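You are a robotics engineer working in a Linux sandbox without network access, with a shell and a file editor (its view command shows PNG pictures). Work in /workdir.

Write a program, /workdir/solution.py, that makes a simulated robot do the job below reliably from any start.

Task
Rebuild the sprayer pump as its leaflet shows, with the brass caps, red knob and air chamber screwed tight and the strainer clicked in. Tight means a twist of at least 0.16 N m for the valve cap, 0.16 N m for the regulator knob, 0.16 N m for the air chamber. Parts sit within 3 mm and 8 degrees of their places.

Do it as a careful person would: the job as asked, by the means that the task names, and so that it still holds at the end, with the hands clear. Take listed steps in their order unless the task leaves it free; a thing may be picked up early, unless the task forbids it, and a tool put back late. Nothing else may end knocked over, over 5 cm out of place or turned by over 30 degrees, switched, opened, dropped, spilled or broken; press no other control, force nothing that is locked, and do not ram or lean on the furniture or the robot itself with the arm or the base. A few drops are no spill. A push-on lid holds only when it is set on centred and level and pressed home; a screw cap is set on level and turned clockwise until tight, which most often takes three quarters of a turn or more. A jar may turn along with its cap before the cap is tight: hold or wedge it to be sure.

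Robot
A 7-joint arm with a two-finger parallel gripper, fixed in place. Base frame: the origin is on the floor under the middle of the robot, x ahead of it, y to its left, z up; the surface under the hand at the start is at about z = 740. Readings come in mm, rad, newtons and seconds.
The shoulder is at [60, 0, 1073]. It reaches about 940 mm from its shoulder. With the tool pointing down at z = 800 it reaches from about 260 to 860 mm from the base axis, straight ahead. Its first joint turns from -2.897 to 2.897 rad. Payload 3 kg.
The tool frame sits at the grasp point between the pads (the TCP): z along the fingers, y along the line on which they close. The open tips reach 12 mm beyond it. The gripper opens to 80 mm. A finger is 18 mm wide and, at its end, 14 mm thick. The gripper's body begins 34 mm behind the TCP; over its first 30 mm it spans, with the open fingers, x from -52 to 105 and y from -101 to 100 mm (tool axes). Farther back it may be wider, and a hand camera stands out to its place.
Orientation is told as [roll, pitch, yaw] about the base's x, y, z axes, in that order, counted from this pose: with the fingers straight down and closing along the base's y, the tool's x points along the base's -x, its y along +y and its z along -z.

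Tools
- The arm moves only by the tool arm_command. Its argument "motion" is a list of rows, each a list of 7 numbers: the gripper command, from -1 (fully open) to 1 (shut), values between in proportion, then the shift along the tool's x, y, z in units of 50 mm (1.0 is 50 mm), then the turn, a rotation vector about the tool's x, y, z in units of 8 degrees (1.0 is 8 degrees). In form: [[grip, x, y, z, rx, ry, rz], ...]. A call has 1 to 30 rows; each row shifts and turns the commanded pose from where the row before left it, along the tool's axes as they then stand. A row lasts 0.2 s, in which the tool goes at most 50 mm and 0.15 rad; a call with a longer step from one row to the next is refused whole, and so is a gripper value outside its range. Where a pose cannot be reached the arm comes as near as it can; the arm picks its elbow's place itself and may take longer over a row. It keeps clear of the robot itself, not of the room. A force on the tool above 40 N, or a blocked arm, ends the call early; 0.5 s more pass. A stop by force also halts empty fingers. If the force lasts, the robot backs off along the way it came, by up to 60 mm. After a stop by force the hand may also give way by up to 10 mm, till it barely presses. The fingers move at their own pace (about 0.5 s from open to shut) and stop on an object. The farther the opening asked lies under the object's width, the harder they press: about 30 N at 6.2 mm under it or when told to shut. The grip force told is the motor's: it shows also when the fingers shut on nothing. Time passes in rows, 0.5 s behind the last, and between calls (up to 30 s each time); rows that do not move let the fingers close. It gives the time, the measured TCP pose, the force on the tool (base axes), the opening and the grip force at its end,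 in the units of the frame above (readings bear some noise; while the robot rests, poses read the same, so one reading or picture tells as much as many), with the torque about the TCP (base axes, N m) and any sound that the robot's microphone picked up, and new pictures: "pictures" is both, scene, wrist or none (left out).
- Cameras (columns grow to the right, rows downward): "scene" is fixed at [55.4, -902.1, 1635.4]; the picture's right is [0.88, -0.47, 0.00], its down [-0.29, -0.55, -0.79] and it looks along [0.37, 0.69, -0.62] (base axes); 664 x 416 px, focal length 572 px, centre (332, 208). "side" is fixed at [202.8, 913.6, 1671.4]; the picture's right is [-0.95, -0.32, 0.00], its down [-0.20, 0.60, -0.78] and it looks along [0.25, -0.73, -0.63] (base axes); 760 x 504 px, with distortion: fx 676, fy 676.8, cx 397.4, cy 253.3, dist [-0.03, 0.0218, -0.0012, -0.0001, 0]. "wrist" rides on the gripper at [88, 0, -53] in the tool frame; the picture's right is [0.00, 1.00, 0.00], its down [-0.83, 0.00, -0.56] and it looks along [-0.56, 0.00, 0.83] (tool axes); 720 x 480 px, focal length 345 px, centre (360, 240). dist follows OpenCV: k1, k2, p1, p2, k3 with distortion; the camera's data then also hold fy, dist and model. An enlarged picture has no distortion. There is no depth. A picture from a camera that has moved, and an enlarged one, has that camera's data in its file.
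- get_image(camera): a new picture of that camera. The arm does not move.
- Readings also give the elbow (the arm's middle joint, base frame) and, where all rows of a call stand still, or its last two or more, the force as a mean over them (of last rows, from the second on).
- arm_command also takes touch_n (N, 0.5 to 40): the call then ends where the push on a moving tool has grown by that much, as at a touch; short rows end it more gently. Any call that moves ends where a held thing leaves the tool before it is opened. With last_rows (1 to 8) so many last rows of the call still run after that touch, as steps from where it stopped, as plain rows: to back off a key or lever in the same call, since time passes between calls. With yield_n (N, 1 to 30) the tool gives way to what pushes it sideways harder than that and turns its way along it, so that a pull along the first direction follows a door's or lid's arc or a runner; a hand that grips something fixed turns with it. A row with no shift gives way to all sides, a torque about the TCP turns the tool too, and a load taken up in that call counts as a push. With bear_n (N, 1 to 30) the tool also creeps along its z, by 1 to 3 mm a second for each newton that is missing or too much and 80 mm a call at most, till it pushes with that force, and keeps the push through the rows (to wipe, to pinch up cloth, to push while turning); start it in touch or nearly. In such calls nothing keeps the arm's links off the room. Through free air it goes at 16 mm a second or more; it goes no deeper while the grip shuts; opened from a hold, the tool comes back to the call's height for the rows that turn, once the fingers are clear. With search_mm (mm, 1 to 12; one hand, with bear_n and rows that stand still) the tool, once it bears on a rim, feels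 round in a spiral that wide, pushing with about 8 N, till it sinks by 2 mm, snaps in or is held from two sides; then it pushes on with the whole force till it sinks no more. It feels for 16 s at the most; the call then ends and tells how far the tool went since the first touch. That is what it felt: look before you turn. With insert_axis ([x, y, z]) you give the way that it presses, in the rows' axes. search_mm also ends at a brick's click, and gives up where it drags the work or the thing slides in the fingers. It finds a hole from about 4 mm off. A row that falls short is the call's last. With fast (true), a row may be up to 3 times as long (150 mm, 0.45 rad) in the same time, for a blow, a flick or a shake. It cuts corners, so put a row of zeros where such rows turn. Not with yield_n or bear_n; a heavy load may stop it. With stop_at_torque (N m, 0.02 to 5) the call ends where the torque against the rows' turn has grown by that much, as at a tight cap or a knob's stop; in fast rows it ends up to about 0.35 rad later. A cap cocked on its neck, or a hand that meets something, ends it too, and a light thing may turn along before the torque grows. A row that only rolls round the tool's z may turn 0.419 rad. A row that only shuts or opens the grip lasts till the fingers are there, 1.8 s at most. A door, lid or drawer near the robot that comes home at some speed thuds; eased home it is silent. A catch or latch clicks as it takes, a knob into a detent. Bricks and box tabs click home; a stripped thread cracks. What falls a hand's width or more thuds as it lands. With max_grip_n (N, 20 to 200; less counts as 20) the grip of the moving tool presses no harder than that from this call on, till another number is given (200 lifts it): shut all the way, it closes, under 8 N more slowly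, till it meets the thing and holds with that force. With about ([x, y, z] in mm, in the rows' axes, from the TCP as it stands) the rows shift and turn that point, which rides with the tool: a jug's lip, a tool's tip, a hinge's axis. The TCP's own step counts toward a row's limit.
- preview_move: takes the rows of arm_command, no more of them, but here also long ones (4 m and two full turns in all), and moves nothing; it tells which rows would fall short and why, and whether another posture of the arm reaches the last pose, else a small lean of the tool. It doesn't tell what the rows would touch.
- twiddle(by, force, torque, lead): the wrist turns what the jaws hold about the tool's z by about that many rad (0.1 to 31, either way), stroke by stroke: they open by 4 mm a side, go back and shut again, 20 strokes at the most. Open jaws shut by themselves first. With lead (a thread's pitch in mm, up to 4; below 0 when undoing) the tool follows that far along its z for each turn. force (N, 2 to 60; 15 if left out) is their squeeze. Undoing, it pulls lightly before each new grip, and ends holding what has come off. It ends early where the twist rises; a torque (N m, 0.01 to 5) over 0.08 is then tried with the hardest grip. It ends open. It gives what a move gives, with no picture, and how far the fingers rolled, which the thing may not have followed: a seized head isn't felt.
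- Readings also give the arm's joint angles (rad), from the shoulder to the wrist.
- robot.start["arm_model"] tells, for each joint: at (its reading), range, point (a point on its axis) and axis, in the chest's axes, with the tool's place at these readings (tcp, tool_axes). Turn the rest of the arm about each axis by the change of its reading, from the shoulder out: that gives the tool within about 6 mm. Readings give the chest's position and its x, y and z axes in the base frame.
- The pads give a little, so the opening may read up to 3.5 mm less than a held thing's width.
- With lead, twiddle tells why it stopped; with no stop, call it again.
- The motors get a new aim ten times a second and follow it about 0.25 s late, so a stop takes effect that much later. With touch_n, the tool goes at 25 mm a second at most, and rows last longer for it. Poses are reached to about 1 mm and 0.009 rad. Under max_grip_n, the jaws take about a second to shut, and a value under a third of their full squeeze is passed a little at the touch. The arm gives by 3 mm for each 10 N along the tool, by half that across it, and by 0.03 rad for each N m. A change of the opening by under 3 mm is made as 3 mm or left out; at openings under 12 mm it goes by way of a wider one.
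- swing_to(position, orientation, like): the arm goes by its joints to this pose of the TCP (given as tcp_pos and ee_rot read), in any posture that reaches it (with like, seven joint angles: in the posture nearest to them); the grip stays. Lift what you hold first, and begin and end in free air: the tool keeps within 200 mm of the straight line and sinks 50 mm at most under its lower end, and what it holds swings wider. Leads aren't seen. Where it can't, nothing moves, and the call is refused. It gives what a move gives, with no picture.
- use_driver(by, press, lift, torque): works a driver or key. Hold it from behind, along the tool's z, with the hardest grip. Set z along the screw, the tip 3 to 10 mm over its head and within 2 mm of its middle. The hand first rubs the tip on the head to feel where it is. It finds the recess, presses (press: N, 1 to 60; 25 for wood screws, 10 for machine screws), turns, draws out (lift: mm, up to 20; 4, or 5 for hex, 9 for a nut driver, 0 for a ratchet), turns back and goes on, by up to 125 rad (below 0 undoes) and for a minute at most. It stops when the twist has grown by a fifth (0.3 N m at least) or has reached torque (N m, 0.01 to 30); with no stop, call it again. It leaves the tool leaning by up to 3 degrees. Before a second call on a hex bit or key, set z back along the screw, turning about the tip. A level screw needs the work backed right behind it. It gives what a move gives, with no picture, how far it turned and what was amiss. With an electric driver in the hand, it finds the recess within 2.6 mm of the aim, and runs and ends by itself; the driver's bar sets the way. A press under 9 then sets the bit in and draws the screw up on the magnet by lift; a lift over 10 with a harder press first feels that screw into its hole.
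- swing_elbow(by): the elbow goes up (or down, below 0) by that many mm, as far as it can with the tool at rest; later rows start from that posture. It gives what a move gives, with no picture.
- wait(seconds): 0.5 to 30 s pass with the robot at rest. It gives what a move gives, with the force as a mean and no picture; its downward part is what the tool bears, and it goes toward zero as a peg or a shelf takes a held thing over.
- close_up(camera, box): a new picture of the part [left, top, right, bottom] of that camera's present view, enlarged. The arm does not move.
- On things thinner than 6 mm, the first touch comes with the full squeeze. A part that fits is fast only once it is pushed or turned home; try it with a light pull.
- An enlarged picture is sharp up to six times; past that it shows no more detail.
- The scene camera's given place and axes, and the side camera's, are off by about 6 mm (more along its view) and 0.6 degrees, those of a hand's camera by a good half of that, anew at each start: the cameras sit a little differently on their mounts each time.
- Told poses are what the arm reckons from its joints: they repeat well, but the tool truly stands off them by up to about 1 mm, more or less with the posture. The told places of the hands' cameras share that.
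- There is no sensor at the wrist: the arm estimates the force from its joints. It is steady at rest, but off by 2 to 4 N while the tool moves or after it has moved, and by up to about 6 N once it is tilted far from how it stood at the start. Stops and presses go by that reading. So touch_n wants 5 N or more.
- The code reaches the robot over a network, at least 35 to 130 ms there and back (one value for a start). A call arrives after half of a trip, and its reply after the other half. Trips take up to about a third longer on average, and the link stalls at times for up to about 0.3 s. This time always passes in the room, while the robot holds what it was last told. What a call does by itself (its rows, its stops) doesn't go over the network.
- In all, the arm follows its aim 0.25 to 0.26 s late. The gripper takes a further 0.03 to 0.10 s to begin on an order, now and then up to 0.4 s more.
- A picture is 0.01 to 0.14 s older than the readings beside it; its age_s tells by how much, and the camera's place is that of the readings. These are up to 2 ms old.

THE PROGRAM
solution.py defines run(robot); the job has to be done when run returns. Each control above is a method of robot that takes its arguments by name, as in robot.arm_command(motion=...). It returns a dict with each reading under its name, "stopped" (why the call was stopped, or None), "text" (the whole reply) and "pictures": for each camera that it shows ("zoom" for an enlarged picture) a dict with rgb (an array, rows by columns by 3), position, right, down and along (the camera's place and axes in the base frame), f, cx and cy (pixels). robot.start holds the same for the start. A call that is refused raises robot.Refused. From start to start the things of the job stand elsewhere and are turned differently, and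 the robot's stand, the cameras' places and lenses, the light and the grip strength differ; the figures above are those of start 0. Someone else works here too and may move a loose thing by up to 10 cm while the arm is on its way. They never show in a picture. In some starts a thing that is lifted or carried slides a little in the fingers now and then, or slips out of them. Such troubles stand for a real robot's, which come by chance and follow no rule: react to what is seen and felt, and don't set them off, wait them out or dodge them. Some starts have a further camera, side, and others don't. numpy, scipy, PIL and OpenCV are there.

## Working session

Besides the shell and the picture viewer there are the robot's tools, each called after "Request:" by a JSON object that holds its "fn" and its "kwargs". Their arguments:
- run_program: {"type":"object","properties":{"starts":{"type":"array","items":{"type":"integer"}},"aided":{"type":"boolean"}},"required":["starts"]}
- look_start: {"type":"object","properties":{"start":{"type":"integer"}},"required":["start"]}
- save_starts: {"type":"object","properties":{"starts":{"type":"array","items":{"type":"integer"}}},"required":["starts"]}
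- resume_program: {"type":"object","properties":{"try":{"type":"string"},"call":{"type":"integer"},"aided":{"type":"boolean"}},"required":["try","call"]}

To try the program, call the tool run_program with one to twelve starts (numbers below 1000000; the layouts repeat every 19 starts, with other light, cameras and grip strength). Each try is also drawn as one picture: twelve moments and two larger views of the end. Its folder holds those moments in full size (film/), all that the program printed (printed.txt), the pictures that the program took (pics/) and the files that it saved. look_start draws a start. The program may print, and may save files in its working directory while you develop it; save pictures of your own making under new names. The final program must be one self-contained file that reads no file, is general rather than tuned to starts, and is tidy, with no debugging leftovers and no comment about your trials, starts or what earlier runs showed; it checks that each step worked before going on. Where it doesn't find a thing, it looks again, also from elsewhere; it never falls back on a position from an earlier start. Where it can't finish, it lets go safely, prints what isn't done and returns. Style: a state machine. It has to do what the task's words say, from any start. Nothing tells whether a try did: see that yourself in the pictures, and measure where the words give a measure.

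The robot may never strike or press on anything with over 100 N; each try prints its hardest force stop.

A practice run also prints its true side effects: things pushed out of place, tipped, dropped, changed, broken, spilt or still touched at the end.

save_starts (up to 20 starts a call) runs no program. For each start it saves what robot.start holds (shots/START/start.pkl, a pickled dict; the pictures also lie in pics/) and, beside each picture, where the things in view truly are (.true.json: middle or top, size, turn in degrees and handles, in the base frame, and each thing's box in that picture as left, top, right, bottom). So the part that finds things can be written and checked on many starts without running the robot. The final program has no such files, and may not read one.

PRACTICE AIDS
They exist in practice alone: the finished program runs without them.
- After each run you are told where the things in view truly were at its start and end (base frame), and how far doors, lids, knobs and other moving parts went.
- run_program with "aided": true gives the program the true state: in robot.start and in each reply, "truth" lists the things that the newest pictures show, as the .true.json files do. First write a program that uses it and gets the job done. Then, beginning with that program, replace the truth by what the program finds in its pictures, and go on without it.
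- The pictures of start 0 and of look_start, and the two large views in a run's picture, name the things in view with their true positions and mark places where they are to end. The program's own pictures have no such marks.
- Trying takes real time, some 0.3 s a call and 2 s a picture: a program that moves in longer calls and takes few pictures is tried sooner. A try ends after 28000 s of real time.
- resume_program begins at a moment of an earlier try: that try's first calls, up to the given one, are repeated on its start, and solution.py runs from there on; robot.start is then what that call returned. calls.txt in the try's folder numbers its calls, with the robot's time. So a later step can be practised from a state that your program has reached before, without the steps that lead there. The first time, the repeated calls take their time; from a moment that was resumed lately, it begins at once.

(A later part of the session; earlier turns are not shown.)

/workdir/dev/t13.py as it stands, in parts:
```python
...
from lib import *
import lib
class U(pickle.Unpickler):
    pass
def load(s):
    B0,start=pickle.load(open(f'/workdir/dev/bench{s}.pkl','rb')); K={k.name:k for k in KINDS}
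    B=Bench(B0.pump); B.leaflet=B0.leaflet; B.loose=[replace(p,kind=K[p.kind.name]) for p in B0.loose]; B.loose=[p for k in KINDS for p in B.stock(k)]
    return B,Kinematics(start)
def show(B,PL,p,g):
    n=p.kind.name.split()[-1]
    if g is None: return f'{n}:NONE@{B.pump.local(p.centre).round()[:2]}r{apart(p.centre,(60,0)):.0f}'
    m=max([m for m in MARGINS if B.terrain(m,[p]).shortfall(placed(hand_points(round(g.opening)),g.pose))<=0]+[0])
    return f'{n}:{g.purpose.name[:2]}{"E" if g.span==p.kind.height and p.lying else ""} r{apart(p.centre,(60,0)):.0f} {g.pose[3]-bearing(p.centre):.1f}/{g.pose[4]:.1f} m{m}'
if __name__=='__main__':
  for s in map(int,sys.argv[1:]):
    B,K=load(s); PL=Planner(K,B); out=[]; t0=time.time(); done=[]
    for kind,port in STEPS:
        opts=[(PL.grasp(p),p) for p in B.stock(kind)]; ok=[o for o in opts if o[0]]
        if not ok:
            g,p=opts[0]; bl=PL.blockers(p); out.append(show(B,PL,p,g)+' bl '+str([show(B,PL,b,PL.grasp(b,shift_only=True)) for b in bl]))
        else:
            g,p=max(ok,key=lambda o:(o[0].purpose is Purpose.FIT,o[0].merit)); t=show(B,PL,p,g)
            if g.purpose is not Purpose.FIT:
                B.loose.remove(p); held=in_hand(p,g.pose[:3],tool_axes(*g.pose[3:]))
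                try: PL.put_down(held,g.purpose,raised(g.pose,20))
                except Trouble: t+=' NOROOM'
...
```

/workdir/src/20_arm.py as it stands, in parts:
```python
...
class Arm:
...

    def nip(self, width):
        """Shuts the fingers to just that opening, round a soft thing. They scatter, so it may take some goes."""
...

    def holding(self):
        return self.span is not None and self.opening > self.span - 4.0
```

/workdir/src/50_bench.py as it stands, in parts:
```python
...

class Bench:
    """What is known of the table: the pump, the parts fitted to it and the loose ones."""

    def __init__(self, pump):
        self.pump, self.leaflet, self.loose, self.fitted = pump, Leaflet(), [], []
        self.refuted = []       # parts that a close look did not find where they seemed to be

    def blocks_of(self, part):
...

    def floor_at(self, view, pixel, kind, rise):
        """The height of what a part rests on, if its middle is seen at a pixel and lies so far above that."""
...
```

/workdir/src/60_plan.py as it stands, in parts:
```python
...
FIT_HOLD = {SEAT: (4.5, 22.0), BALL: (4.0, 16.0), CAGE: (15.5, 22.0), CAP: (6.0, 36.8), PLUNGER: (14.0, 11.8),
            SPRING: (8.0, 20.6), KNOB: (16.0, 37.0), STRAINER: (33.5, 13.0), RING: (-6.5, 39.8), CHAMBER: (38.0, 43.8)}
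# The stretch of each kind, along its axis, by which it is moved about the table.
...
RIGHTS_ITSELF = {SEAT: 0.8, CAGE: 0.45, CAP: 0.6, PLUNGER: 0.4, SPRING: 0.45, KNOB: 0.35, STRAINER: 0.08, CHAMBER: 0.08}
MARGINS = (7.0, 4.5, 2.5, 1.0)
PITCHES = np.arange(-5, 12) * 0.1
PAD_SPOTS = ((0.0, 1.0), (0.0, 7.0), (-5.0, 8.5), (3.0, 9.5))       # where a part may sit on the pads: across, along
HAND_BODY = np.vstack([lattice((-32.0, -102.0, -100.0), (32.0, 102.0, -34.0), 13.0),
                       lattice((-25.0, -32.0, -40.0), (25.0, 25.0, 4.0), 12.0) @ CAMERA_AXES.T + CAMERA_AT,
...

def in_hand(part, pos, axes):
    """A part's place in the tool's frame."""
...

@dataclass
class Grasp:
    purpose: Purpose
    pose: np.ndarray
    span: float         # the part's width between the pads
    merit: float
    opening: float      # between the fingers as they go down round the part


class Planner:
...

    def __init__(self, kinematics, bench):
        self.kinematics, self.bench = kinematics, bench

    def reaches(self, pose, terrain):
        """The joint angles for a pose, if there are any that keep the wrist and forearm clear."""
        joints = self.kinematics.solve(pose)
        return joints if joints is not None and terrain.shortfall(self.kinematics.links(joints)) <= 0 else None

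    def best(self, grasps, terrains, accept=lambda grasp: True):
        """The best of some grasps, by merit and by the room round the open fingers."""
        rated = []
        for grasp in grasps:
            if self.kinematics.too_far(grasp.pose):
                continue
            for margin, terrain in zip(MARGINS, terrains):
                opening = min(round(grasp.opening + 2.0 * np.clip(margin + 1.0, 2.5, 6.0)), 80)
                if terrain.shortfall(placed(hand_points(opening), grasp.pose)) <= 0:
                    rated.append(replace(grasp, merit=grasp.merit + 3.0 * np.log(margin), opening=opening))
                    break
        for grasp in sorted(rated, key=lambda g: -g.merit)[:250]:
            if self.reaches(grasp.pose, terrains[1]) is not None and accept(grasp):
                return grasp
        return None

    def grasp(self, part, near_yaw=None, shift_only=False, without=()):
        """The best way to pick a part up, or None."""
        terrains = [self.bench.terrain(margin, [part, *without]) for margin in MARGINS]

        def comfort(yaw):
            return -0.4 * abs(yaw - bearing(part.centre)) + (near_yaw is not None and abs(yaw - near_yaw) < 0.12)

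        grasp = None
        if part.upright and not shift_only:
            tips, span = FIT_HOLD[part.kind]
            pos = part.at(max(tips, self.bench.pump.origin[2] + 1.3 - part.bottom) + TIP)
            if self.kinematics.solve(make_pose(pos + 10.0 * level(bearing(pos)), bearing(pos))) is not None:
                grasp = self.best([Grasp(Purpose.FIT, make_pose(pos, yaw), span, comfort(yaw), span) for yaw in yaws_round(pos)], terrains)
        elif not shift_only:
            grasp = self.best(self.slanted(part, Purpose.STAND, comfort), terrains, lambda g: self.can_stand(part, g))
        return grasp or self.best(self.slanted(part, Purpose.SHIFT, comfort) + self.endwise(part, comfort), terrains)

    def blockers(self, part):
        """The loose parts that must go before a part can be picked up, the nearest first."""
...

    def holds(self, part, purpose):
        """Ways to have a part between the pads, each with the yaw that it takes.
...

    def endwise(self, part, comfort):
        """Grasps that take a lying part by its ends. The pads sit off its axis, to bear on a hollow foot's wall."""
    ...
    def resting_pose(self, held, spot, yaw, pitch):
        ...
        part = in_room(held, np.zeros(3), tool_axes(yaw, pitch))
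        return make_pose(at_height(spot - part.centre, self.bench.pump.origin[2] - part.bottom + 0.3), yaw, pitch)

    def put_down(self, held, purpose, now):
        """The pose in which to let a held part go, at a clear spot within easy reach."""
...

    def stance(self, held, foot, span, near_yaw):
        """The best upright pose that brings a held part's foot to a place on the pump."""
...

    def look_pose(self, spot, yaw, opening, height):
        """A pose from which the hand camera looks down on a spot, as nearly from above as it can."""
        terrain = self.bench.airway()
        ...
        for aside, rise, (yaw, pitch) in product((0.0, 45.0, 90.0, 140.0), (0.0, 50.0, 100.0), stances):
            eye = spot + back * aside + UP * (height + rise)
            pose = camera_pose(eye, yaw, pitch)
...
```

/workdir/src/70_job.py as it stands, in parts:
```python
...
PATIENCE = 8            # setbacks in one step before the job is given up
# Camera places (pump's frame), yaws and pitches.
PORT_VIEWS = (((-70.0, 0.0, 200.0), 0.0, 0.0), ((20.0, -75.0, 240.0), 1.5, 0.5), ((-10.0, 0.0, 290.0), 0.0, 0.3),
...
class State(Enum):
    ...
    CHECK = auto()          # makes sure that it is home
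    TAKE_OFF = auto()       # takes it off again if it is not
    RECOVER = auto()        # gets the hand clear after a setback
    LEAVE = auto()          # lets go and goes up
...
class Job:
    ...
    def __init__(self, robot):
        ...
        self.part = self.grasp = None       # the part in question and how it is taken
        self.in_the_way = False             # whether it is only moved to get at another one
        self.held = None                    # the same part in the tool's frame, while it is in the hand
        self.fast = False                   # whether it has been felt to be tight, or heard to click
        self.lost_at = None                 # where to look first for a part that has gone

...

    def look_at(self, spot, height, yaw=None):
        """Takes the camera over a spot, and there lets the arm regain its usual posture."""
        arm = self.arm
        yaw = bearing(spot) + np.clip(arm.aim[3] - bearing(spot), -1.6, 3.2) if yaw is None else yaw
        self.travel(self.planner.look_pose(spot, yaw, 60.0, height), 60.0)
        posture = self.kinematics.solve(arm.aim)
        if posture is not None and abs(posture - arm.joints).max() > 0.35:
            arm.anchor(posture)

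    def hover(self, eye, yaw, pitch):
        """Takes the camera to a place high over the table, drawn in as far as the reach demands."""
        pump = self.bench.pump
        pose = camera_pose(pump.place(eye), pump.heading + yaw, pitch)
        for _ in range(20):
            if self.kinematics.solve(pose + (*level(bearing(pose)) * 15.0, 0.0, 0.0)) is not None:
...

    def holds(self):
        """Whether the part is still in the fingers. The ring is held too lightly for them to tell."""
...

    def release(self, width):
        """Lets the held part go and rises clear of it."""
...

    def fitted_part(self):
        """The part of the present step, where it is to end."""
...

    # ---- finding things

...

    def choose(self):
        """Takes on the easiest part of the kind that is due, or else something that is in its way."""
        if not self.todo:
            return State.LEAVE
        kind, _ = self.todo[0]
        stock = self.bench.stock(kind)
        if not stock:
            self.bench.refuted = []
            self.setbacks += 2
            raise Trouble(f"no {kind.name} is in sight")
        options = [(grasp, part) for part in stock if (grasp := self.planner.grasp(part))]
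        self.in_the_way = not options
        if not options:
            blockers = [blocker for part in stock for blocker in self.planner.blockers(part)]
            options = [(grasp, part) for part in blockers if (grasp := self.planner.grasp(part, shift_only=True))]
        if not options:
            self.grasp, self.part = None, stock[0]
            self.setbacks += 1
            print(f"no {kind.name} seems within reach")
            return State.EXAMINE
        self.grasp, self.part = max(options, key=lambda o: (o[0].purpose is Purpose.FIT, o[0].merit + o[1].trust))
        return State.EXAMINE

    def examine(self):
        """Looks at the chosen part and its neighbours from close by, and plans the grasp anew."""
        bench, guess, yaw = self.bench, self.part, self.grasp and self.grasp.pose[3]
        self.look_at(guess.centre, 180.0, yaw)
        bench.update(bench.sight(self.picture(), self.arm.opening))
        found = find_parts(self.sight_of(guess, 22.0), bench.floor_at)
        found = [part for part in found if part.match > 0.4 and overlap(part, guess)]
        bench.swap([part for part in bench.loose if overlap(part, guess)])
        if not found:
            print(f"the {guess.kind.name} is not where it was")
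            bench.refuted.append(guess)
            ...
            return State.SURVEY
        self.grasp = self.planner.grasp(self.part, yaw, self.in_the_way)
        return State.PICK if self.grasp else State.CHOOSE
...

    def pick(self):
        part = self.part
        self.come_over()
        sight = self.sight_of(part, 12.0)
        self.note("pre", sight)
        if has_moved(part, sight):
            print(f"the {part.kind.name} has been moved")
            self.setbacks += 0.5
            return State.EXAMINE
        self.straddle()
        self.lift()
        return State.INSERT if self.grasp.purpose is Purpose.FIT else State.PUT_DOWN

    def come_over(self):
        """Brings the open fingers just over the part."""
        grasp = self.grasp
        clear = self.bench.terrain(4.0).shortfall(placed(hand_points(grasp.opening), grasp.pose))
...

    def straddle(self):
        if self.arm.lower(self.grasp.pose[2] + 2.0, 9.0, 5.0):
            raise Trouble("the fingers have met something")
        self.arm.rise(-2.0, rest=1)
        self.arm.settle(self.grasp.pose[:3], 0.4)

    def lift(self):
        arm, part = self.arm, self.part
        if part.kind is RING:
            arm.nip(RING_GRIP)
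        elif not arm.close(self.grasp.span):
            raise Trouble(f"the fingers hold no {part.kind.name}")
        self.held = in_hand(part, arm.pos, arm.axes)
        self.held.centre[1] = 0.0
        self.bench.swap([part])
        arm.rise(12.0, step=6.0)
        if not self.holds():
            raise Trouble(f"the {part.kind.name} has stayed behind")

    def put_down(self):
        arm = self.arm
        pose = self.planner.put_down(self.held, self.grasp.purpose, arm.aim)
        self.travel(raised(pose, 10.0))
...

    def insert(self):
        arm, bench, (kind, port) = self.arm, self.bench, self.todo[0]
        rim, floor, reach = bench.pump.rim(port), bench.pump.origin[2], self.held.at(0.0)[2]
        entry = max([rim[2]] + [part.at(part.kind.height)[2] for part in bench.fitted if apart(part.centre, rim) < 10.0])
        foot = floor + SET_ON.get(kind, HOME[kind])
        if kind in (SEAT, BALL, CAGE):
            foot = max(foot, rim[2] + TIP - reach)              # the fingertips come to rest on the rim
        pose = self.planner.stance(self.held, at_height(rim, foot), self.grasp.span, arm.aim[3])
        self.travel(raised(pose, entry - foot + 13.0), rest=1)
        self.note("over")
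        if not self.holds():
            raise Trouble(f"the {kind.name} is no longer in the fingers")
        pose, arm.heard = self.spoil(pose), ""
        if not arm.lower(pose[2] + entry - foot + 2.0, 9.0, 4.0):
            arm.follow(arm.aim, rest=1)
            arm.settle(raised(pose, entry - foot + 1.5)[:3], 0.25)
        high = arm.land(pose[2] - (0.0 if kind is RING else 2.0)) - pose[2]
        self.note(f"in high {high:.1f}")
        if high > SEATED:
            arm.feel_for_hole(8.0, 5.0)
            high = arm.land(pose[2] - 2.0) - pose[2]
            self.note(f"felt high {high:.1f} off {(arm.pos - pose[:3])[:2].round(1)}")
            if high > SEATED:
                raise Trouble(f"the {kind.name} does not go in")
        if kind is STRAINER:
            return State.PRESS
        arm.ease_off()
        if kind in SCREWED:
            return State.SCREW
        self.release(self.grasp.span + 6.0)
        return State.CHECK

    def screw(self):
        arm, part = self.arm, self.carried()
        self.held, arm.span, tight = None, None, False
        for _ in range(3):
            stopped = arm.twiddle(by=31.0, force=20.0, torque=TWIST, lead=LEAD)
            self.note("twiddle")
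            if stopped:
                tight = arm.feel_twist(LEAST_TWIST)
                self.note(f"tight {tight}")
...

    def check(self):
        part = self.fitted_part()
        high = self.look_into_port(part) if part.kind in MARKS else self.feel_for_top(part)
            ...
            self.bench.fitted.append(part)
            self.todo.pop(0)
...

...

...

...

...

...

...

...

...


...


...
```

```bash
cd /workdir/dev && cat > /tmp/s10.py <<'E'
import sys; sys.path.insert(0,'/workdir/dev')
from t13 import *
B,K=load(3); PL=Planner(K,B); p=max(B.stock(CAP),key=lambda p:p.centre[0]); print(B.pump.heading,bearing(p.centre),B.leaflet)
T=B.terrain(1.0,B.loose); res={}
for g in PL.slanted(p,Purpose.SHIFT,lambda y:0):
    if K.too_far(g.pose): continue
    P=placed(hand_points(42),g.pose); loc=B.pump.local(P); c,r=np.round(loc[:,:2]-T.CORNER).astype(int).T; d=T.heights[r,c]-loc[:,2]
    k=(round(g.pose[3]-B.pump.heading,1),round(g.pose[4],1)); e=(round(float(d.max()),1),hand_points(42)[d.argmax()].round().tolist(),g)
    if k not in res or e[0]<res[k][0]: res[k]=e
for k,e in sorted(res.items(),key=lambda kv:kv[1][0])[:14]:
    j=K.solve(e[2].pose); print(k,e[:2],None if j is None else round(T.shortfall(K.links(j)),1))
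E
python3 /tmp/s10.py; cd ..; python3 - <<'E'
import cv2,glob
fs=sorted(glob.glob('/workdir/runs/017_start3/pics/*_wrist.png')); print(fs[-3:])
import sys; sys.path.insert(0,'/workdir/dev'); from mont import mont
mont(['/workdir/runs/017_start3/pics/000_scene.png',fs[-1]],'/tmp/m.png',2,660,440)
E
```

```text
-0.004406621465449383 -0.3705981456471596 Leaflet(foot=array([164. ,  -0.7,   0. ]), turn=np.float64(0.0056))
(np.float64(-2.6), np.float64(1.0)) (8.9, [9.0, -35.0, 12.0]) -41.3
(np.float64(-2.6), np.float64(1.1)) (8.9, [-52.0, -40.0, -44.0]) None
(np.float64(-2.6), np.float64(0.9)) (9.5, [9.0, -35.0, 12.0]) -53.4
(np.float64(-2.6), np.float64(0.8)) (10.1, [9.0, -35.0, 12.0]) None
(np.float64(-2.7), np.float64(1.0)) (19.0, [9.0, -35.0, 12.0]) -41.3
(np.float64(-2.7), np.float64(0.9)) (19.6, [9.0, -35.0, 12.0]) -53.3
(np.float64(-2.7), np.float64(1.1)) (19.8, [0.0, -35.0, 12.0]) -28.4
(np.float64(-2.7), np.float64(0.8)) (20.2, [9.0, -35.0, 12.0]) -64.5
(np.float64(-2.7), np.float64(0.7)) (20.8, [9.0, -35.0, 12.0]) -74.8
(np.float64(0.4), np.float64(-0.5)) (23.7, [-9.0, 35.0, 12.0]) -91.7
(np.float64(3.4), np.float64(1.0)) (29.1, [9.0, -35.0, 12.0]) None
(np.float64(3.4), np.float64(1.1)) (29.5, [-9.0, -35.0, 12.0]) None
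(np.float64(3.4), np.float64(0.9)) (29.7, [9.0, -35.0, 12.0]) None
(np.float64(3.4), np.float64(0.8)) (30.3, [9.0, -35.0, 12.0]) None
['/workdir/runs/017_start3/pics/558_wrist.png', '/workdir/runs/017_start3/pics/561_wrist.png', '/workdir/runs/017_start3/pics/565_wrist.png']
```

View /tmp/m.png

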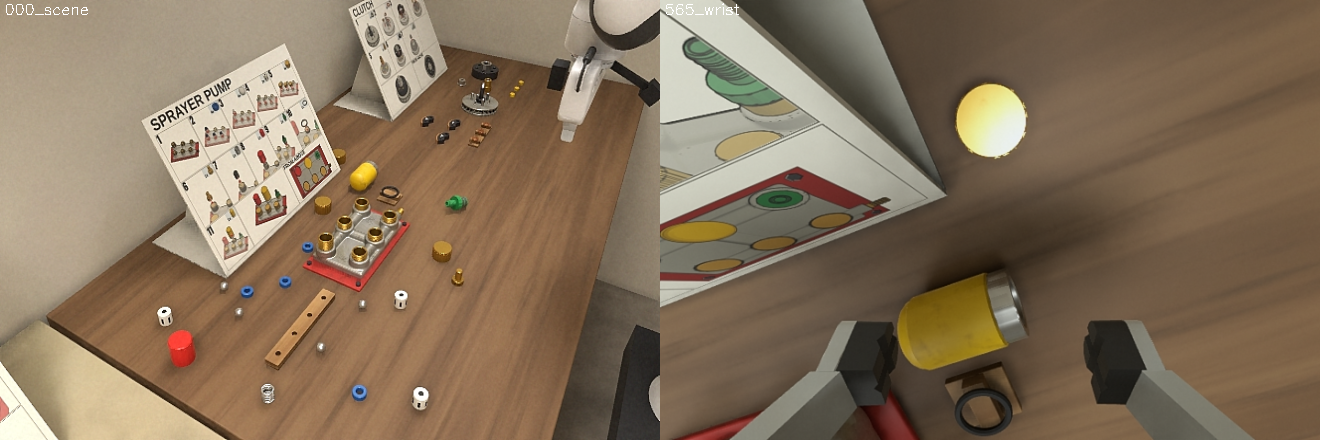

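```bash
cd /workdir/dev && cat > /tmp/s10.py <<'E'
import sys; sys.path.insert(0,'/workdir/dev')
from t13 import *
B,K=load(3); PL=Planner(K,B); p=max(B.stock(CAP),key=lambda p:p.centre[0]); print(B.pump.local(p.centre))
Lf=B.leaflet
def clearance(P):
    q=(B.pump.local(P)-Lf.foot)@turn_z(Lf.turn); n=np.array([-np.sin(Lf.SLOPE),0,np.cos(Lf.SLOPE)])
    a=q@n; b=abs(q[:,1])-215
    d=np.where((a>0)&(b>0),np.hypot(a,b),np.maximum(a,b)); return d.min(),d.argmin()
res=[]
H=hand_points(42)
for yaw in np.arange(-2.8,-2.2,0.04):
  for pitch in np.arange(0.5,1.25,0.1):
    A=tool_axes(yaw,pitch); best=None
    for h in (8,12,16,18):
      for ac,de in ((0,7),(-5,8.5),(3,9.5),(6,9.5),(6,7),(0,9.5)):
        pos=p.at(h)-A@(ac,0,de); pose=make_pose(pos,yaw,pitch); P=placed(H,pose)
        if P[:,2].min()<742 or K.too_far(pose): continue
        c,i=clearance(P)
        if best is None or c>best[0]: best=(round(c,1),round(yaw,2),round(pitch,1),h,ac,de,H[i].round().tolist(),pose)
    if best: res.append(best)
n=0
for e in sorted(res,key=lambda e:-e[0]):
    j=K.solve(e[-1])
    if j is not None: print(e[:-1],j.round(2)); n+=1
    if n>7: break
E
python3 /tmp/s10.py | sed 's/np.float64//g'
```

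```text
[ 194.79672268 -248.48374599   11.        ]
((1.6), (-2.56), (0.8), 16, 6, 9.5, [9.0, -35.0, 12.0]) [-0.53  1.47  0.15  0.62  0.79  0.83  1.53]
((1.6), (-2.56), (0.9), 16, 6, 9.5, [9.0, -35.0, 12.0]) [-0.55  1.47  0.17  0.65  0.92  0.83  1.41]
((1.0), (-2.6), (0.9), 16, 6, 9.5, [9.0, -35.0, 12.0]) [-0.53  1.42  0.12  0.72  1.02  0.79  1.38]
((0.9), (-2.6), (0.8), 18, 6, 9.5, [9.0, -35.0, 12.0]) [-0.51  1.41  0.09  0.71  0.9   0.78  1.5 ]
((0.5), (-2.6), (0.7), 18, 6, 9.5, [112.0, -5.0, -32.0]) [-0.49  1.43  0.06  0.67  0.76  0.81  1.64]
((0.4), (-2.64), (0.8), 16, 6, 9.5, [9.0, -35.0, 12.0]) [-0.47  1.39  0.03  0.76  0.99  0.75  1.49]
((0.4), (-2.64), (0.9), 18, 6, 9.5, [9.0, -35.0, 12.0]) [-0.49  1.38  0.06  0.79  1.12  0.76  1.36]
((-0.1), (-2.68), (0.8), 16, 6, 9.5, [9.0, -35.0, 12.0]) [-0.44  1.36 -0.03  0.81  1.08  0.72  1.48]
```

```bash
cd /workdir/dev && python3 - <<'E'
s=open('/tmp/s10.py').read()
s=s[:s.index('res=[]')]+'''
import lib
old=lib.tool_axes
for roll in (0.15,0.3):
  def TA(yaw,pitch=0.0):
    return turn_z(yaw)@Rotation.from_rotvec([roll,0,0]).as_matrix()@old(0.,pitch)
  for sign in (1,-1):
    roll=-roll; lib.tool_axes=TA; res=[]; H=hand_points(44)
    for yaw in np.r_[np.arange(-2.8,-2.2,0.06),np.arange(0.2,1.0,0.08)]:
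      for pitch in np.arange(-0.4,1.25,0.1):
        A=TA(yaw,pitch); best=None
        for h in (12,16):
          for ac,de in ((0,7),(-5,8.5),(3,9.5)):
            pos=p.at(h)-A@(ac,0,de); pose=make_pose(pos,yaw,pitch); P=placed(H,pose)
            if P[:,2].min()<742 or K.too_far(pose): continue
            c,i=clearance(P)
            if best is None or c>best[0]: best=(round(c,1),round(yaw,2),round(pitch,1),h,ac,de,H[i].round().tolist(),pose)
        if best: res.append(best)
    n=0
    for e in sorted(res,key=lambda e:-e[0])[:60]:
        j=K.solve(e[-1])
        if j is not None: print(roll,e[:-1],j.round(2)); n+=1
        if n>1: break
'''
open('/tmp/s11.py','w').write(s)
E
python3 /tmp/s11.py | sed 's/np.float64//g'
```

```text
[ 194.79672268 -248.48374599   11.        ]
-0.15 ((-2.2), (0.36), (-0.3), 16, -5, 8.5, [-9.0, 36.0, -1.0]) [-0.4   1.4   0.03  0.68  0.1   0.75 -0.85]
-0.15 ((-2.9), (0.52), (-0.4), 16, 0, 7, [-9.0, 36.0, 12.0]) [-0.43  1.41  0.07  0.68  0.26  0.72 -1.15]
0.15 ((-2.5), (-2.44), (0.9), 16, -5, 8.5, [9.0, -36.0, 12.0]) [-0.57  1.47  0.24  0.65  0.84  0.82  1.24]
0.15 ((-3.0), (-2.44), (0.8), 16, -5, 8.5, [9.0, -36.0, 12.0]) [-0.55  1.45  0.22  0.67  0.74  0.78  1.34]
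```

```bash
cd /workdir; for s in 2 3 4 5 7 8 9 11 12 13; do grep -n "seat check" runs/017_start$s/log.txt | grep -v "truth(\[[-0-9.]*,[-0-9.]*,-\?[01]\.[0-9]\],[012])" | while IFS=: read n rest; do echo "== $s"; sed -n "$((n-3)),${n}p" runs/017_start$s/log.txt | cut -c1-150; done; done | head -50
```

```text
== 2
71s #35 seat pre FIT at[720.0,135.0,745.0] m0.95 y0.1 p0.0 fit[0.3,-0.1] 1.00 sh1.00 co1.00 truth[0.8,0.1,-1.2]
83s #46 seat over o20.8 fit[-0.2,0.2] 1.00 sh0.92 co1.00 truth([-0.9,-0.0,0.6],0)
89s #51 seat in high 0.2 z799.9 o20.8 F[-5.0,-2.0,5.0]
95s #57 seat check [1. 1. 1.] truth([0.2,0.2,18.6],19)
== 11
123s #68 seat pre FIT at[765.0,-244.0,744.0] m0.93 y0.1 p0.0 fit[0.1,0.7] 1.00 sh1.00 co1.00 truth[0.8,0.3,0.2]
136s #79 seat over o20.7 fit[-0.2,-0.1] 0.89 sh0.96 co1.00 truth([-0.9,0.2,-0.2],0)
142s #84 seat in high 0.4 z798.7 o20.7 F[-5.0,-0.0,7.0]
150s #91 seat check [1. 1. 1.] truth([0.3,-0.5,20.0],15)
== 13
166s #121 seat pre FIT at[393.0,-410.0,745.0] m0.94 y0.1 p0.0 fit[-0.2,-0.1] 1.00 sh1.00 co1.00 truth[0.6,0.5,-0.8]
175s #128 seat over o20.8 fit[-0.0,0.2] 0.97 sh0.90 co1.00 truth([0.0,0.9,0.4],0)
183s #136 seat in high 0.5 z807.8 o20.8 F[-2.0,2.0,5.0]
189s #142 seat check [1.   1.   0.88] truth([0.3,0.8,27.0],26)
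```

```bash
cd /workdir && python3 - <<'E'
import sys,re; sys.path.insert(0,'dev')
from ed import sub
def between(f,a,b,new):
    f='/workdir/'+f; s=open(f).read(); i=s.index(a); j=s.index(b,i); open(f,'w').write(s[:i]+new+s[j:])
P='src/60_plan.py'
sub(P,'RING: (-6.5, 39.8), CHAMBER: (38.0, 43.8)}','RING: (6.0, 7.0), CHAMBER: (38.0, 43.8)}\nRING_WALL = 16.3        # the ring is pinched by its wall, this far from its middle')
sub(P,'''MARGINS = (7.0, 4.5, 2.5, 1.0)
PITCHES = np.arange(-5, 12) * 0.1
PAD_SPOTS = ((0.0, 1.0), (0.0, 7.0), (-5.0, 8.5), (3.0, 9.5))       # where a part may sit on the pads: across, along
''','''MARGINS = (7.0, 4.5, 2.5, 1.0)
PITCHES = np.arange(-5, 12) * 0.1
PAD_SPOTS = np.array([(0.0, 0.0, 1.0), (0.0, 0.0, 7.0), (-5.0, 0.0, 8.5), (3.0, 0.0, 9.5), (6.0, 0.0, 9.5)])
''')
between(P,'    def __init__(self, kinematics, bench):','    def blockers(','''    def __init__(self, kinematics, bench):
        self.kinematics, self.bench = kinematics, bench
        self.thorough = False       # whether to search finely, and to make do with hardly any room

    def terrains(self, blocks):
        return {margin: Terrain(self.bench.pump, blocks, margin) for margin in MARGINS + (0.1,) * self.thorough}

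    def reaches(self, pose, terrain):
        """The joint angles for a pose, if there are any that keep the wrist and forearm clear."""
        joints = self.kinematics.solve(pose)
        return joints if joints is not None and terrain.shortfall(self.kinematics.links(joints)) <= 0 else None

    def best(self, grasps, terrains, accept=lambda grasp: True):
        """The best of some grasps, by merit and by the room round the open fingers."""
        rated = []
        for grasp in grasps:
            if self.kinematics.too_far(grasp.pose):
                continue
            fitting = []
            for margin, terrain in reversed(terrains.items()):
                opening = min(round(grasp.opening + 2.0 * np.clip(margin + 1.5, 2.0, 6.0)), 80)
                if terrain.shortfall(placed(hand_points(opening), grasp.pose)) > 0:
                    break
                fitting = [replace(grasp, merit=grasp.merit + 3.0 * np.log(margin), opening=opening)]
            rated += fitting
        for grasp in sorted(rated, key=lambda g: -g.merit)[:250]:
            if self.reaches(grasp.pose, terrains[MARGINS[1]]) is not None and accept(grasp):
                return grasp
        return None

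    def grasp(self, part, near_yaw=None, shift_only=False, without=()):
        """The best way to pick a part up, or None."""
        terrains = self.terrains(self.bench.blocks([part, *without]))

        def comfort(yaw):
            return -0.4 * abs(yaw - bearing(part.centre)) + (near_yaw is not None and abs(yaw - near_yaw) < 0.12)

        grasp = None
        if part.kind is RING or (part.upright and not shift_only):
            grasp = self.best(self.from_above(part, Purpose.SHIFT if shift_only else Purpose.FIT, comfort), terrains,
                              lambda g: self.kinematics.solve(g.pose + (*level(bearing(g.pose)) * 10.0, 0.0, 0.0)) is not None)
        elif not shift_only:
            grasp = self.best(self.slanted(part, Purpose.STAND, comfort), terrains, lambda g: self.can_stand(part, g))
        return grasp or self.best(self.slanted(part, Purpose.SHIFT, comfort) + self.endwise(part, comfort), terrains)

''')
between(P,'    def holds(self, part, purpose):','    def endwise(','''    def from_above(self, part, purpose, comfort):
        """Grasps with the fingers straight down, as a part is held to be fitted."""
        tips, span = FIT_HOLD[part.kind]
        pos = part.at(max(tips, self.bench.pump.origin[2] + 1.3 - part.bottom) + TIP)
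        return [Grasp(purpose, make_pose(pos + tool_axes(yaw)[:, 1] * aside, yaw), span, comfort(yaw), span)
                for yaw in yaws_round(pos) for aside in ((RING_WALL, -RING_WALL) if part.kind is RING else (0.0,))]

    def slanted(self, part, purpose, comfort):
        """Grasps at any slant that take a part by its waist. To shift a lying one, they may be a little askew."""
        (low, high), span = WAIST[part.kind], 2.0 * part.kind.radius
        waist = np.array([part.at(height) for height in np.linspace(low, high, 29)])
        spots = waist[[14, 22] if high - low < 30.0 else [3, 11, 17, 22, 27]]
        if part.lying:
            skews = (0.0, -0.2, 0.2, -0.4, 0.4) if purpose is Purpose.SHIFT else (0.0,)
            along = np.arctan2(part.axis[1], part.axis[0])
            yaws = [(yaw_at(part.centre, along + turn + skew), abs(skew)) for turn in (0.0, np.pi) for skew in skews]
        else:
            yaws = [(yaw, 0.0) for yaw in yaws_round(part.centre, np.radians(3.0 if self.thorough else 10.0))]
        floor, points, grasps = part.bottom, part.points(), []
        for (yaw, skew), pitch in product(yaws, PITCHES):
            axes, room = tool_axes(yaw, pitch), span / np.cos(skew) + 18.0 * np.tan(skew)
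            if self.kinematics.too_far(make_pose(part.centre - 15.0 * axes[:, 2], yaw, pitch)):
                continue
            merit = comfort(yaw) - 5.0 * skew - max(2.0 * pitch, -6.0 * pitch) * (purpose is Purpose.SHIFT)
            for spot, on_pad in product(spots, PAD_SPOTS * (np.copysign(1.0, pitch), 1.0, 1.0)):
                pos = spot - axes @ on_pad
                pos[2] = max(pos[2], floor + 2.0 + lowest_tip(pitch))
                x, _, z = ((waist - pos) @ axes).T
                covered = np.mean((abs(x) < 8.5) & (z > -5.0) & (z < TIP - 1.0)) * (high - low)
                if covered >= 3.5 and np.min((points - pos) @ axes[:, 2]) > -30.0:
                    hold = 0.3 * min(covered, 12.0) - 0.06 * on_pad[2] - 0.05 * apart(spot, part.centre)
                    grasps.append(Grasp(purpose, make_pose(pos, yaw, pitch), span, merit + hold, room))
        return grasps

''')
sub(P,'''def in_hand(part, pos, axes):''','''def lowest_tip(pitch):
    """How far the fingertips reach below the TCP."""
    return TIP * np.cos(pitch) + 9.0 * abs(np.sin(pitch))


def in_hand(part, pos, axes):''')
sub(P,'''        return make_pose(at_height(spot - part.centre, self.bench.pump.origin[2] - part.bottom + 0.3), yaw, pitch)''',
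'''        height = max(0.3 - part.bottom, 1.5 + lowest_tip(pitch))
        return make_pose(at_height(spot - part.centre, self.bench.pump.origin[2] + height), yaw, pitch)''')
between(P,'    def stance(','    def look_pose(','''    def stance(self, held, foot, opening, near_yaw):
        """The best upright pose that brings a held part's foot to a place on the pump, with room to open the fingers."""
        blocks = [block for block in self.bench.blocks() if apart(block.middle, self.bench.pump.local(foot)) > 5.0]
        stances = [Grasp(Purpose.FIT, make_pose(foot - tool_axes(yaw) @ held.at(0.0), yaw), opening,
                         -0.4 * abs(yaw - near_yaw) - 0.3 * abs(yaw - bearing(foot)), opening - 5.0) for yaw in yaws_round(foot)]
        stance = self.best(stances, self.terrains(blocks))
        if stance is None:
            raise Trouble("there is no room for the hand at the port")
        return stance.pose

''')
sub(P,'''    def look_pose(self, spot, yaw, opening, height):
        """A pose from which the hand camera looks down on a spot, as nearly from above as it can."""''','''    def look_pose(self, spot, yaw, opening, height, off):
        """A pose from which the hand camera looks down on a spot, from as near as it can to a level offset."""''')
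sub(P,'''            eye = spot + back * aside + UP * (height + rise)''','''            eye = spot + off + back * aside + UP * (height + rise)''')

B='src/50_bench.py'
sub(B,'''class Bench:
    """What is known of the table: the pump, the parts fitted to it and the loose ones."""

    def __init__(self, pump):
        self.pump, self.leaflet, self.loose, self.fitted = pump, Leaflet(), [], []
        self.refuted = []       # parts that a close look did not find where they seemed to be
''','''@dataclass
class Bench:
    """What is known of the table: the pump, the parts fitted to it and the loose ones."""
    pump: Pump
    leaflet: Leaflet = field(default_factory=Leaflet)
    loose: list = field(default_factory=list)
    fitted: list = field(default_factory=list)
    refuted: list = field(default_factory=list)     # parts that a close look did not find where they seemed to be
''')
sub(B,'''    def floor_at(self''','''    def hide_foreground(self, sight, part):
        """Rules out those pixels of a sight in which something may stand in front of a part."""
        others = [block for other in self.loose + self.fitted if other is not part for block in self.blocks_of(other)]
        eye = sight.view.eye
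        for block in FIXTURES + others:
            points = self.pump.place(block.points())
            nearer = np.min((points - part.centre) @ unit(at_height(part.centre - eye, 0.0))) < 0.0
            if nearer and points[:, 2].max() > part.bottom + 2.0 and apart(points.mean(axis=0), part.centre) < 150.0:
                sight.hidden |= sight.covered(points, 1.0)

    def floor_at(self''')

A='src/20_arm.py'
between(A,'    def nip(self, width):','    def holding(','')
E
cat > /tmp/job_new.py <<'E'

# ------------------------------------------------------------------------------------- the job

VALVES = ("valve 1", "valve 2", "valve 3")
STEPS = ([(kind, port) for kind in (SEAT, BALL) for port in (*VALVES, "regulator")]
         + [(kind, port) for kind in (CAGE, CAP) for port in VALVES]
         + [(PLUNGER, "regulator"), (SPRING, "regulator"), (KNOB, "regulator"), (STRAINER, "inlet"),
            (RING, "chamber"), (CHAMBER, "chamber")])
# The height of each kind's foot over the table once it is fitted.
HOME = {SEAT: 22.2, BALL: 28.3, CAGE: 31.2, CAP: 35.0, PLUNGER: 43.8, SPRING: 54.3, KNOB: 42.0, STRAINER: 26.1,
        RING: 35.3, CHAMBER: 39.0}
# The height of the foot at which the hand stops, for the kinds that are then turned or pressed home.
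SET_ON = {CAP: 40.0, KNOB: 48.0, CHAMBER: 44.3, STRAINER: 27.3}
SCREWED = (CAP, KNOB, CHAMBER)
DROPPED = (SEAT, BALL, CAGE, RING)      # these are let go with the fingertips on the port's rim
# What a sunken part shows once it is home: circles that have or lack a colour.
# Each is (colour, least likeness, height, radius, whether it has the colour).
MARKS = {SEAT: (("blue", 0.0, 9.0, 8.5, True), ("blue", 0.0, 9.0, 2.5, False), ("blue", 0.0, 15.0, 11.7, False)),
         BALL: (("steel", 0.0, 16.0, 2.5, True), ("black", 0.0, 16.0, 2.0, False)),
         RING: (("black", -0.95, 3.0, 17.5, True), ("black", 0.0, 11.7, 13.0, False))}
SEATED = 2.0            # a held part that stays higher than this over its place has met something
LEAD = 2.0              # the pitch of the threads
TWIST = 0.3             # N m; what the threads are tightened to
LEAST_TWIST = 0.2       # N m; what they must then be felt to bear
PATIENCE = 8            # setbacks in one step before the job is given up
E
python3 - <<'E'
import sys; sys.path.insert(0,'/workdir/dev')
from ed import sub
J='src/70_job.py'
def between(f,a,b,new):
    f='/workdir/'+f; s=open(f).read(); i=s.index(a); j=s.index(b,i); open(f,'w').write(s[:i]+new+s[j:])
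s=open('/workdir/'+J).read(); open('/workdir/'+J,'w').write(open('/tmp/job_new.py').read()+s[s.index('# Camera places'):])
sub(J,'''    TAKE_OFF = auto()       # takes it off again if it is not
''','''    NUDGE = auto()          # helps a seat or the ring down if it has stuck on the way
    TAKE_OFF = auto()       # takes any other part off again if it is not home
''')
sub(J,'''        self.in_the_way = False             # whether it is only moved to get at another one
''','''        self.out_of_turn = False            # whether it is only moved, before its own step is due
        self.doubted = None                 # where it stood when it last seemed to have been moved
''')
sub(J,'''        self.fast = False                   # whether it has been felt to be tight, or heard to click
''','''        self.at_port = False                # whether it may have been left at its port
        self.fast = False                   # whether it has been felt to be tight, or heard to click
''')
between(J,'    def look_at(self','    def hover(','''    def look_at(self, spot, height, yaw=None):
        """Takes the camera over a spot, and there lets the arm regain its usual posture.

        After a setback it stands off to one side or another, since a glare may have spoilt the last look.
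        """
        arm = self.arm
        yaw = bearing(spot) + np.clip(arm.aim[3] - bearing(spot), -1.6, 3.2) if yaw is None else yaw
        off = level(2.4 * self.setbacks / 0.5) * 25.0 * (self.setbacks > 1.0)
        self.travel(self.planner.look_pose(spot, yaw, 60.0, height, off), 60.0)
        posture = self.kinematics.solve(arm.aim)
        if posture is not None and abs(posture - arm.joints).max() > 0.35:
            arm.anchor(posture)

''')
between(J,'    def holds(self):','    def release(','')
between(J,'    def fitted_part(self):','    # ---- finding things','''    def fitted_part(self, step=None):
        """The part of a step, by default of the present one, where it is to end."""
        kind, port = step or self.todo[0]
        return Part.resting(kind, self.bench.pump.rim(port), UP, self.bench.pump.origin[2] + HOME[kind])

    def over_port(self, height, yaw, opening, aside=0.0):
        """Brings the empty fingertips to a height over the rim of the present step's port."""
        rim = self.bench.pump.rim(self.todo[0][1])
        self.travel(make_pose(rim + UP * (height + TIP) + tool_axes(yaw)[:, 1] * aside, yaw_at(rim, yaw)), opening)
        return rim

''')
between(J,'    def choose(self):','    def examine(','''    def choose(self):
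        """Takes on the easiest part of the kind that is due, or else one that has to be moved first."""
        if not self.todo:
            return State.LEAVE
        planner, (kind, _) = self.planner, self.todo[0]
        stock = self.bench.stock(kind)
        if not stock:
            self.bench.refuted = []
            self.setbacks += 2
            raise Trouble(f"no {kind.name} is in sight")

        def options(parts, shift_only):
            self.out_of_turn = shift_only
            return [(grasp, part) for part in parts if (grasp := planner.grasp(part, shift_only=shift_only))]

        found = (options(self.walled_in_later(), True) or options(stock, False)
                 or options([blocker for part in stock for blocker in planner.blockers(part)], True))
        if found:
            self.grasp, self.part = max(found, key=lambda o: (o[0].purpose is Purpose.FIT, o[0].merit + o[1].trust))
        else:
            print(f"no {kind.name} seems within reach")
            self.grasp, self.part, self.out_of_turn, planner.thorough = None, stock[0], False, True
            self.setbacks += 1
        return State.EXAMINE

    def walled_in_later(self):
        """The parts of the last steps that the arm could not get at over the tall knob and strainer."""
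        if self.setbacks > 3 or (KNOB, "regulator") not in self.todo[1:]:
            return []
        later = Planner(self.kinematics, replace(self.bench, loose=[], fitted=[self.fitted_part(step) for step in STEPS[:-1]]))
        return [part for kind in (STRAINER, CHAMBER) for part in self.bench.stock(kind) if later.grasp(part) is None]

''')
sub(J,'self.planner.grasp(self.part, yaw, self.in_the_way)','self.planner.grasp(self.part, yaw, self.out_of_turn)')
between(J,'    def pick(self):','    def come_over(','''    def pick(self):
        part = self.part
        self.come_over()
        sight = self.sight_of(part, 12.0)
        self.bench.hide_foreground(sight, part)
        self.note("pre", sight)
        if has_moved(part, sight) and (self.doubted is None or apart(self.doubted, part.centre) > 1.5):
            print(f"the {part.kind.name} seems to have been moved")
            self.doubted = part.centre
            self.setbacks += 0.5
            return State.EXAMINE
        self.straddle()
        self.lift()
        return State.INSERT if self.grasp.purpose is Purpose.FIT else State.PUT_DOWN

''')
between(J,'    def straddle(self):','    def put_down(','''    def straddle(self):
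        """Lowers them round it. For the flat ring they go on till they touch what it lies on."""
        arm = self.arm
        if arm.lower(self.grasp.pose[2] + 2.0, 9.0, 5.0):
            raise Trouble("the fingers have met something")
        arm.rise(-2.0, rest=1)
        arm.settle(self.grasp.pose[:3], 0.4)
        if self.part.kind is RING:
            arm.land(self.part.bottom + lowest_tip(arm.aim[4]) - 1.5, 6.0)
            arm.ease_off()

    def lift(self):
        arm, part = self.arm, self.part
        if not arm.close(self.grasp.span):
            raise Trouble(f"the fingers hold no {part.kind.name}")
        self.held = in_hand(part, arm.pos, arm.axes)
        if abs(self.held.centre[1]) < RING_WALL / 2:
            self.held.centre[1] = 0.0           # the fingers have centred it
        self.bench.swap([part])
        arm.rise(12.0, step=6.0)

''')
between(J,'    def insert(self):','    def screw(','''    def insert(self):
        arm, bench, (kind, port) = self.arm, self.bench, self.todo[0]
        rim, reach = bench.pump.rim(port), self.held.at(0.0)[2]
        entry = max([rim[2]] + [part.at(part.kind.height)[2] for part in bench.fitted if apart(part.centre, rim) < 10.0])
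        foot = bench.pump.origin[2] + SET_ON.get(kind, HOME[kind])
        if kind in DROPPED:
            foot = max(foot, rim[2] + TIP - reach)
        opening = 16.0 if kind is RING else max(self.grasp.span + 6.0, 2.0 * NECK_RADIUS + 5.0 if kind in DROPPED else 0.0)
        pose = self.planner.stance(self.held, at_height(rim, foot), opening, arm.aim[3])
        self.travel(raised(pose, entry - foot + 13.0), rest=1)
        self.note("over")
        if kind in (SEAT, RING):
            pose[:3] -= self.shift_in_hand()
        pose, arm.heard, self.at_port = self.spoil(pose), "", True
        if not arm.lower(pose[2] + entry - foot + 2.0, 9.0, 4.0):
            arm.follow(make_pose(at_height(pose, arm.aim[2]), pose[3]), rest=1)
            arm.settle(raised(pose, entry - foot + 1.5)[:3], 0.25)
        high = arm.land(pose[2] - 2.0) - pose[2]
        self.note(f"in high {high:.1f}")
        if high > SEATED and kind is not RING:
            arm.feel_for_hole(8.0, 5.0)
            high = arm.land(pose[2] - 2.0) - pose[2]
            self.note(f"felt high {high:.1f} off {(arm.pos - pose[:3])[:2].round(1)}")
            if high > SEATED:
                raise Trouble(f"the {kind.name} does not go in")
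        if kind is STRAINER:
            return State.PRESS
        arm.ease_off()
        if kind in SCREWED:
            return State.SCREW
        self.release(opening)
        return State.CHECK

    def shift_in_hand(self):
        """By how much the ring has shifted in the fingers. A seat that has shifted would jam, so it is taken anew."""
        part = self.carried()
        seen, agree = fit_outline(part, [self.sight_of(part, 8.0)], np.eye(3)[:2], spread=2.5)
        shift = seen.centre - part.centre
        self.note(f"shift {(shift @ self.arm.axes)[:2].round(1)} {agree:.2f}")
        if part.kind is RING:
            return shift * (agree > 0.35)
        if (agree < 0.6 or np.linalg.norm(shift) > 1.8) and self.setbacks < 3:
            raise Trouble("the seat has slid in the fingers")
        return np.zeros(3)

''')
between(J,'    def check(self):','    def feel_for_top(','''    def check(self):
        part = self.fitted_part()
        high = self.look_into_port(part) if part.kind in MARKS else self.feel_for_top(part)
        if abs(high) < 2.3 and (self.fast or part.kind not in (*SCREWED, STRAINER)):
            self.bench.fitted.append(part)
            self.todo.pop(0)
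            self.setbacks, self.at_port, self.fast, self.planner.thorough = 0, False, False, False
            return State.CHOOSE
        self.setbacks += 1
        if high <= -2.3:
            print(f"the {part.kind.name} is not at its port")
            self.lost_at, self.at_port = part.centre, False
            return State.SURVEY
        print(f"the {part.kind.name} is not home")
        self.part = replace(part, centre=part.centre + UP * high)
        return State.NUDGE if part.kind in MARKS else State.TAKE_OFF

    def look_into_port(self, part):
        """By how much a sunken part seems too high: 0 if it is home, far below that if it is not there."""
        for turn in (0.0, 1.2):
            rim = self.over_port(120.0, self.arm.aim[3] - np.copysign(turn, self.arm.aim[3] - bearing(part.centre)), 60.0)
            view = self.check_view = self.zoom(part.points(), 22.0)
            shares = mark_shares(part, rim, view)
            self.note(f"check {np.round(shares, 2)} {port_share(part, rim, view):.2f}")
            if shares[0] > 0.6 and min(shares[1:]) > 0.8:
                return 0.0
        return rim[2] - part.bottom if port_share(part, rim, view) > 0.08 else -np.inf

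''')
sub(J,'''        arm.width = 0.0
        arm.follow(make_pose(at_height(top, arm.aim[2]), arm.aim[3]), rest=3)
''','''        rim = self.bench.pump.rim(self.todo[0][1])
        if apart(arm.pos, top) > 10.0 or abs(arm.aim[4]) > 0.1:
            self.over_port(top[2] - rim[2] + 25.0, bearing(top), arm.opening)
        arm.width = 0.0
        arm.follow(make_pose(at_height(top, arm.aim[2]), arm.aim[3]), rest=3)
''')
sub(J,'''    def take_off(self):''','''    def nudge(self):
        """Centres the ring between the fingers, from two sides, or pushes a seat down with one of them."""
        arm, heading = self.arm, self.bench.pump.heading
        if self.part.kind is RING:
            for yaw in (heading - np.pi / 4, heading + np.pi / 4):
                rim = self.over_port(12.0, yaw, 54.0)
                arm.land(rim[2] + TIP - 7.0)
                arm.open(2.0 * RING.radius - 1.0)
                arm.open(50.0)
                arm.rise(20.0)
        else:
            rim = self.over_port(12.0, heading, 20.0, aside=17.0)
            arm.settle(rim + UP * (TIP + 10.0) + tool_axes(heading)[:, 1] * (arm.opening / 2 + 7.0))
            if arm.land(rim[2] + TIP - 15.0, 12.0) > rim[2] + TIP - 2.0 and self.setbacks > 1.5:
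                arm.feel_for_hole(8.0, 3.0)
                arm.land(rim[2] + TIP - 15.0, 12.0)
            self.note("poked")
            arm.rise(rim[2] + TIP + 15.0 - arm.aim[2], step=5.0)
            arm.anchor()
        return State.CHECK

    def take_off(self):''')
sub(J,'''        self.lift()
        arm.rise(25.0)
''','''        self.lift()
        self.at_port = False
        arm.rise(25.0)
''')
between(J,'    def recover(self):','    def note(','''    def recover(self):
        arm = self.arm
        if not self.calibrated:
            return State.FIND_PUMP
        if self.held is not None and arm.holding():
            arm.rise(25.0)
            arm.anchor()
            self.at_port = False
            self.grasp.purpose = Purpose.STAND if self.grasp.purpose is Purpose.STAND else Purpose.SHIFT
            return State.PUT_DOWN
        if self.held is not None:
            self.lost_at, self.held = arm.pos, None
            self.at_port = self.at_port or (not self.out_of_turn and apart(arm.pos, self.fitted_part().centre) < 45.0)
        arm.open(max(arm.opening + 6.0, 36.0 if self.at_port else 25.0))
        arm.rise(max(self.bench.pump.origin[2] + 130.0 - arm.pos[2], 10.0), step=15.0)
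        arm.anchor(self.kinematics.solve(arm.aim))
        return State.CHECK if self.at_port else State.SURVEY

    def leave(self):
        arm = self.arm
        if arm.holding():
            arm.lower(TABLE_Z + TIP, 6.0, 3.0)
        arm.open(arm.opening + 12.0)
        arm.rise(max(TABLE_Z + 200.0 - arm.pos[2], 10.0), step=20.0)
        return State.END

''')
between(J,'def has_moved(','def run(robot)','''def has_moved(part, sight):
    """Whether a sight shows that a part is no longer where it was measured."""
    if sight.shown_share(part) < 0.4:
        return False
    seen, agree = fit_resting(part, [sight])
    shifted = apart(seen.centre, part.centre) > 2.5 or seen.axis @ part.axis < 0.99
    return sight.colour_share(part) < 0.45 or (agree > 0.5 and shifted)


def mark_shares(part, rim, view):
    """For each mark of a part that is home, how much of it a view shows, of what the port's neck leaves to be seen."""
    like, shares = likeness(view), []
    for colour, least, height, radius, wanted in MARKS[part.kind]:
        pixels = view.project(part.rings([(height, radius)], 48))
        crossing = np.linalg.norm(view.on_plane(pixels, rim[2]) - rim, axis=1)
        seen = crossing < BORE_RADIUS - 1.0 if radius < BORE_RADIUS else crossing > min(NECK_RADIUS + 0.5, radius - 1.0)
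        shares.append(float(np.mean((sample(like[colour], pixels[seen]) > least) == wanted)))
    return shares


def port_share(part, rim, view):
    """The share of a port's mouth, or for the ring of its surroundings, that has a part's colour."""
    radii = np.arange(12.0, 22.0) if part.kind is RING else np.arange(1.0, 11.0)
    pixels = view.project(rim + np.vstack([circle(32) * radius for radius in radii]))
    colour = "white" if part.kind is BALL else part.kind.pieces[0][0]
    return float(np.mean(sample(likeness(view)[colour], pixels) > 0.0))


''')
E
./build.sh dev/log.py; python3 -c "import sys; sys.path.insert(0,'dev'); import lib"; grep -n "holds()\|in_the_way\|RING_GRIP" src/*.py; cd dev; (python3 t13.py 0 1 2 3 4 5 6 7 8 9 > /tmp/a.txt 2>&1 &  python3 t13.py 10 11 12 13 14 15 16 17 18 > /tmp/b.txt 2>&1; wait); cat /tmp/a.txt /tmp/b.txt | cut -c1-200
```

```text
0 8s seat:FI r690 0.1/0.0 m1.0
1 4s 
2 4s 
3 11s seat:FI r686 -0.1/0.0 m1.0 | ball:FI r775 -0.6/0.0 m1.0 | cap:NONE@[ 195. -248.]r856 bl []
4 4s ball:FI r728 1.5/0.0 m1.0 | chamber:SHE r882 2.7/0.7 m7.0
5 4s chamber:SHE r893 3.2/0.8 m7.0
6 8s ball:NONE@[158.  51.]r763 bl ['spring:SH r719 0.1/0.0 m7.0']
7 11s 
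8 5s 
9 4s strainer:ST r540 -1.0/-0.1 m1.0
10 5s seat:FI r686 -0.1/0.0 m1.0
11 8s 
12 4s cap:SH r871 -2.4/0.9 m7.0 | spring:FI r641 1.3/0.0 m1.0
13 11s 
14 7s 
15 6s ball:NONE@[157.  12.]r763 bl ['chamber:SHE r721 0.1/0.0 m7.0'] | chamber:SHE r721 0.1/0.1 m7.0
16 4s ball:FI r688 -2.0/0.0 m1.0
17 12s 
18 6s 
```

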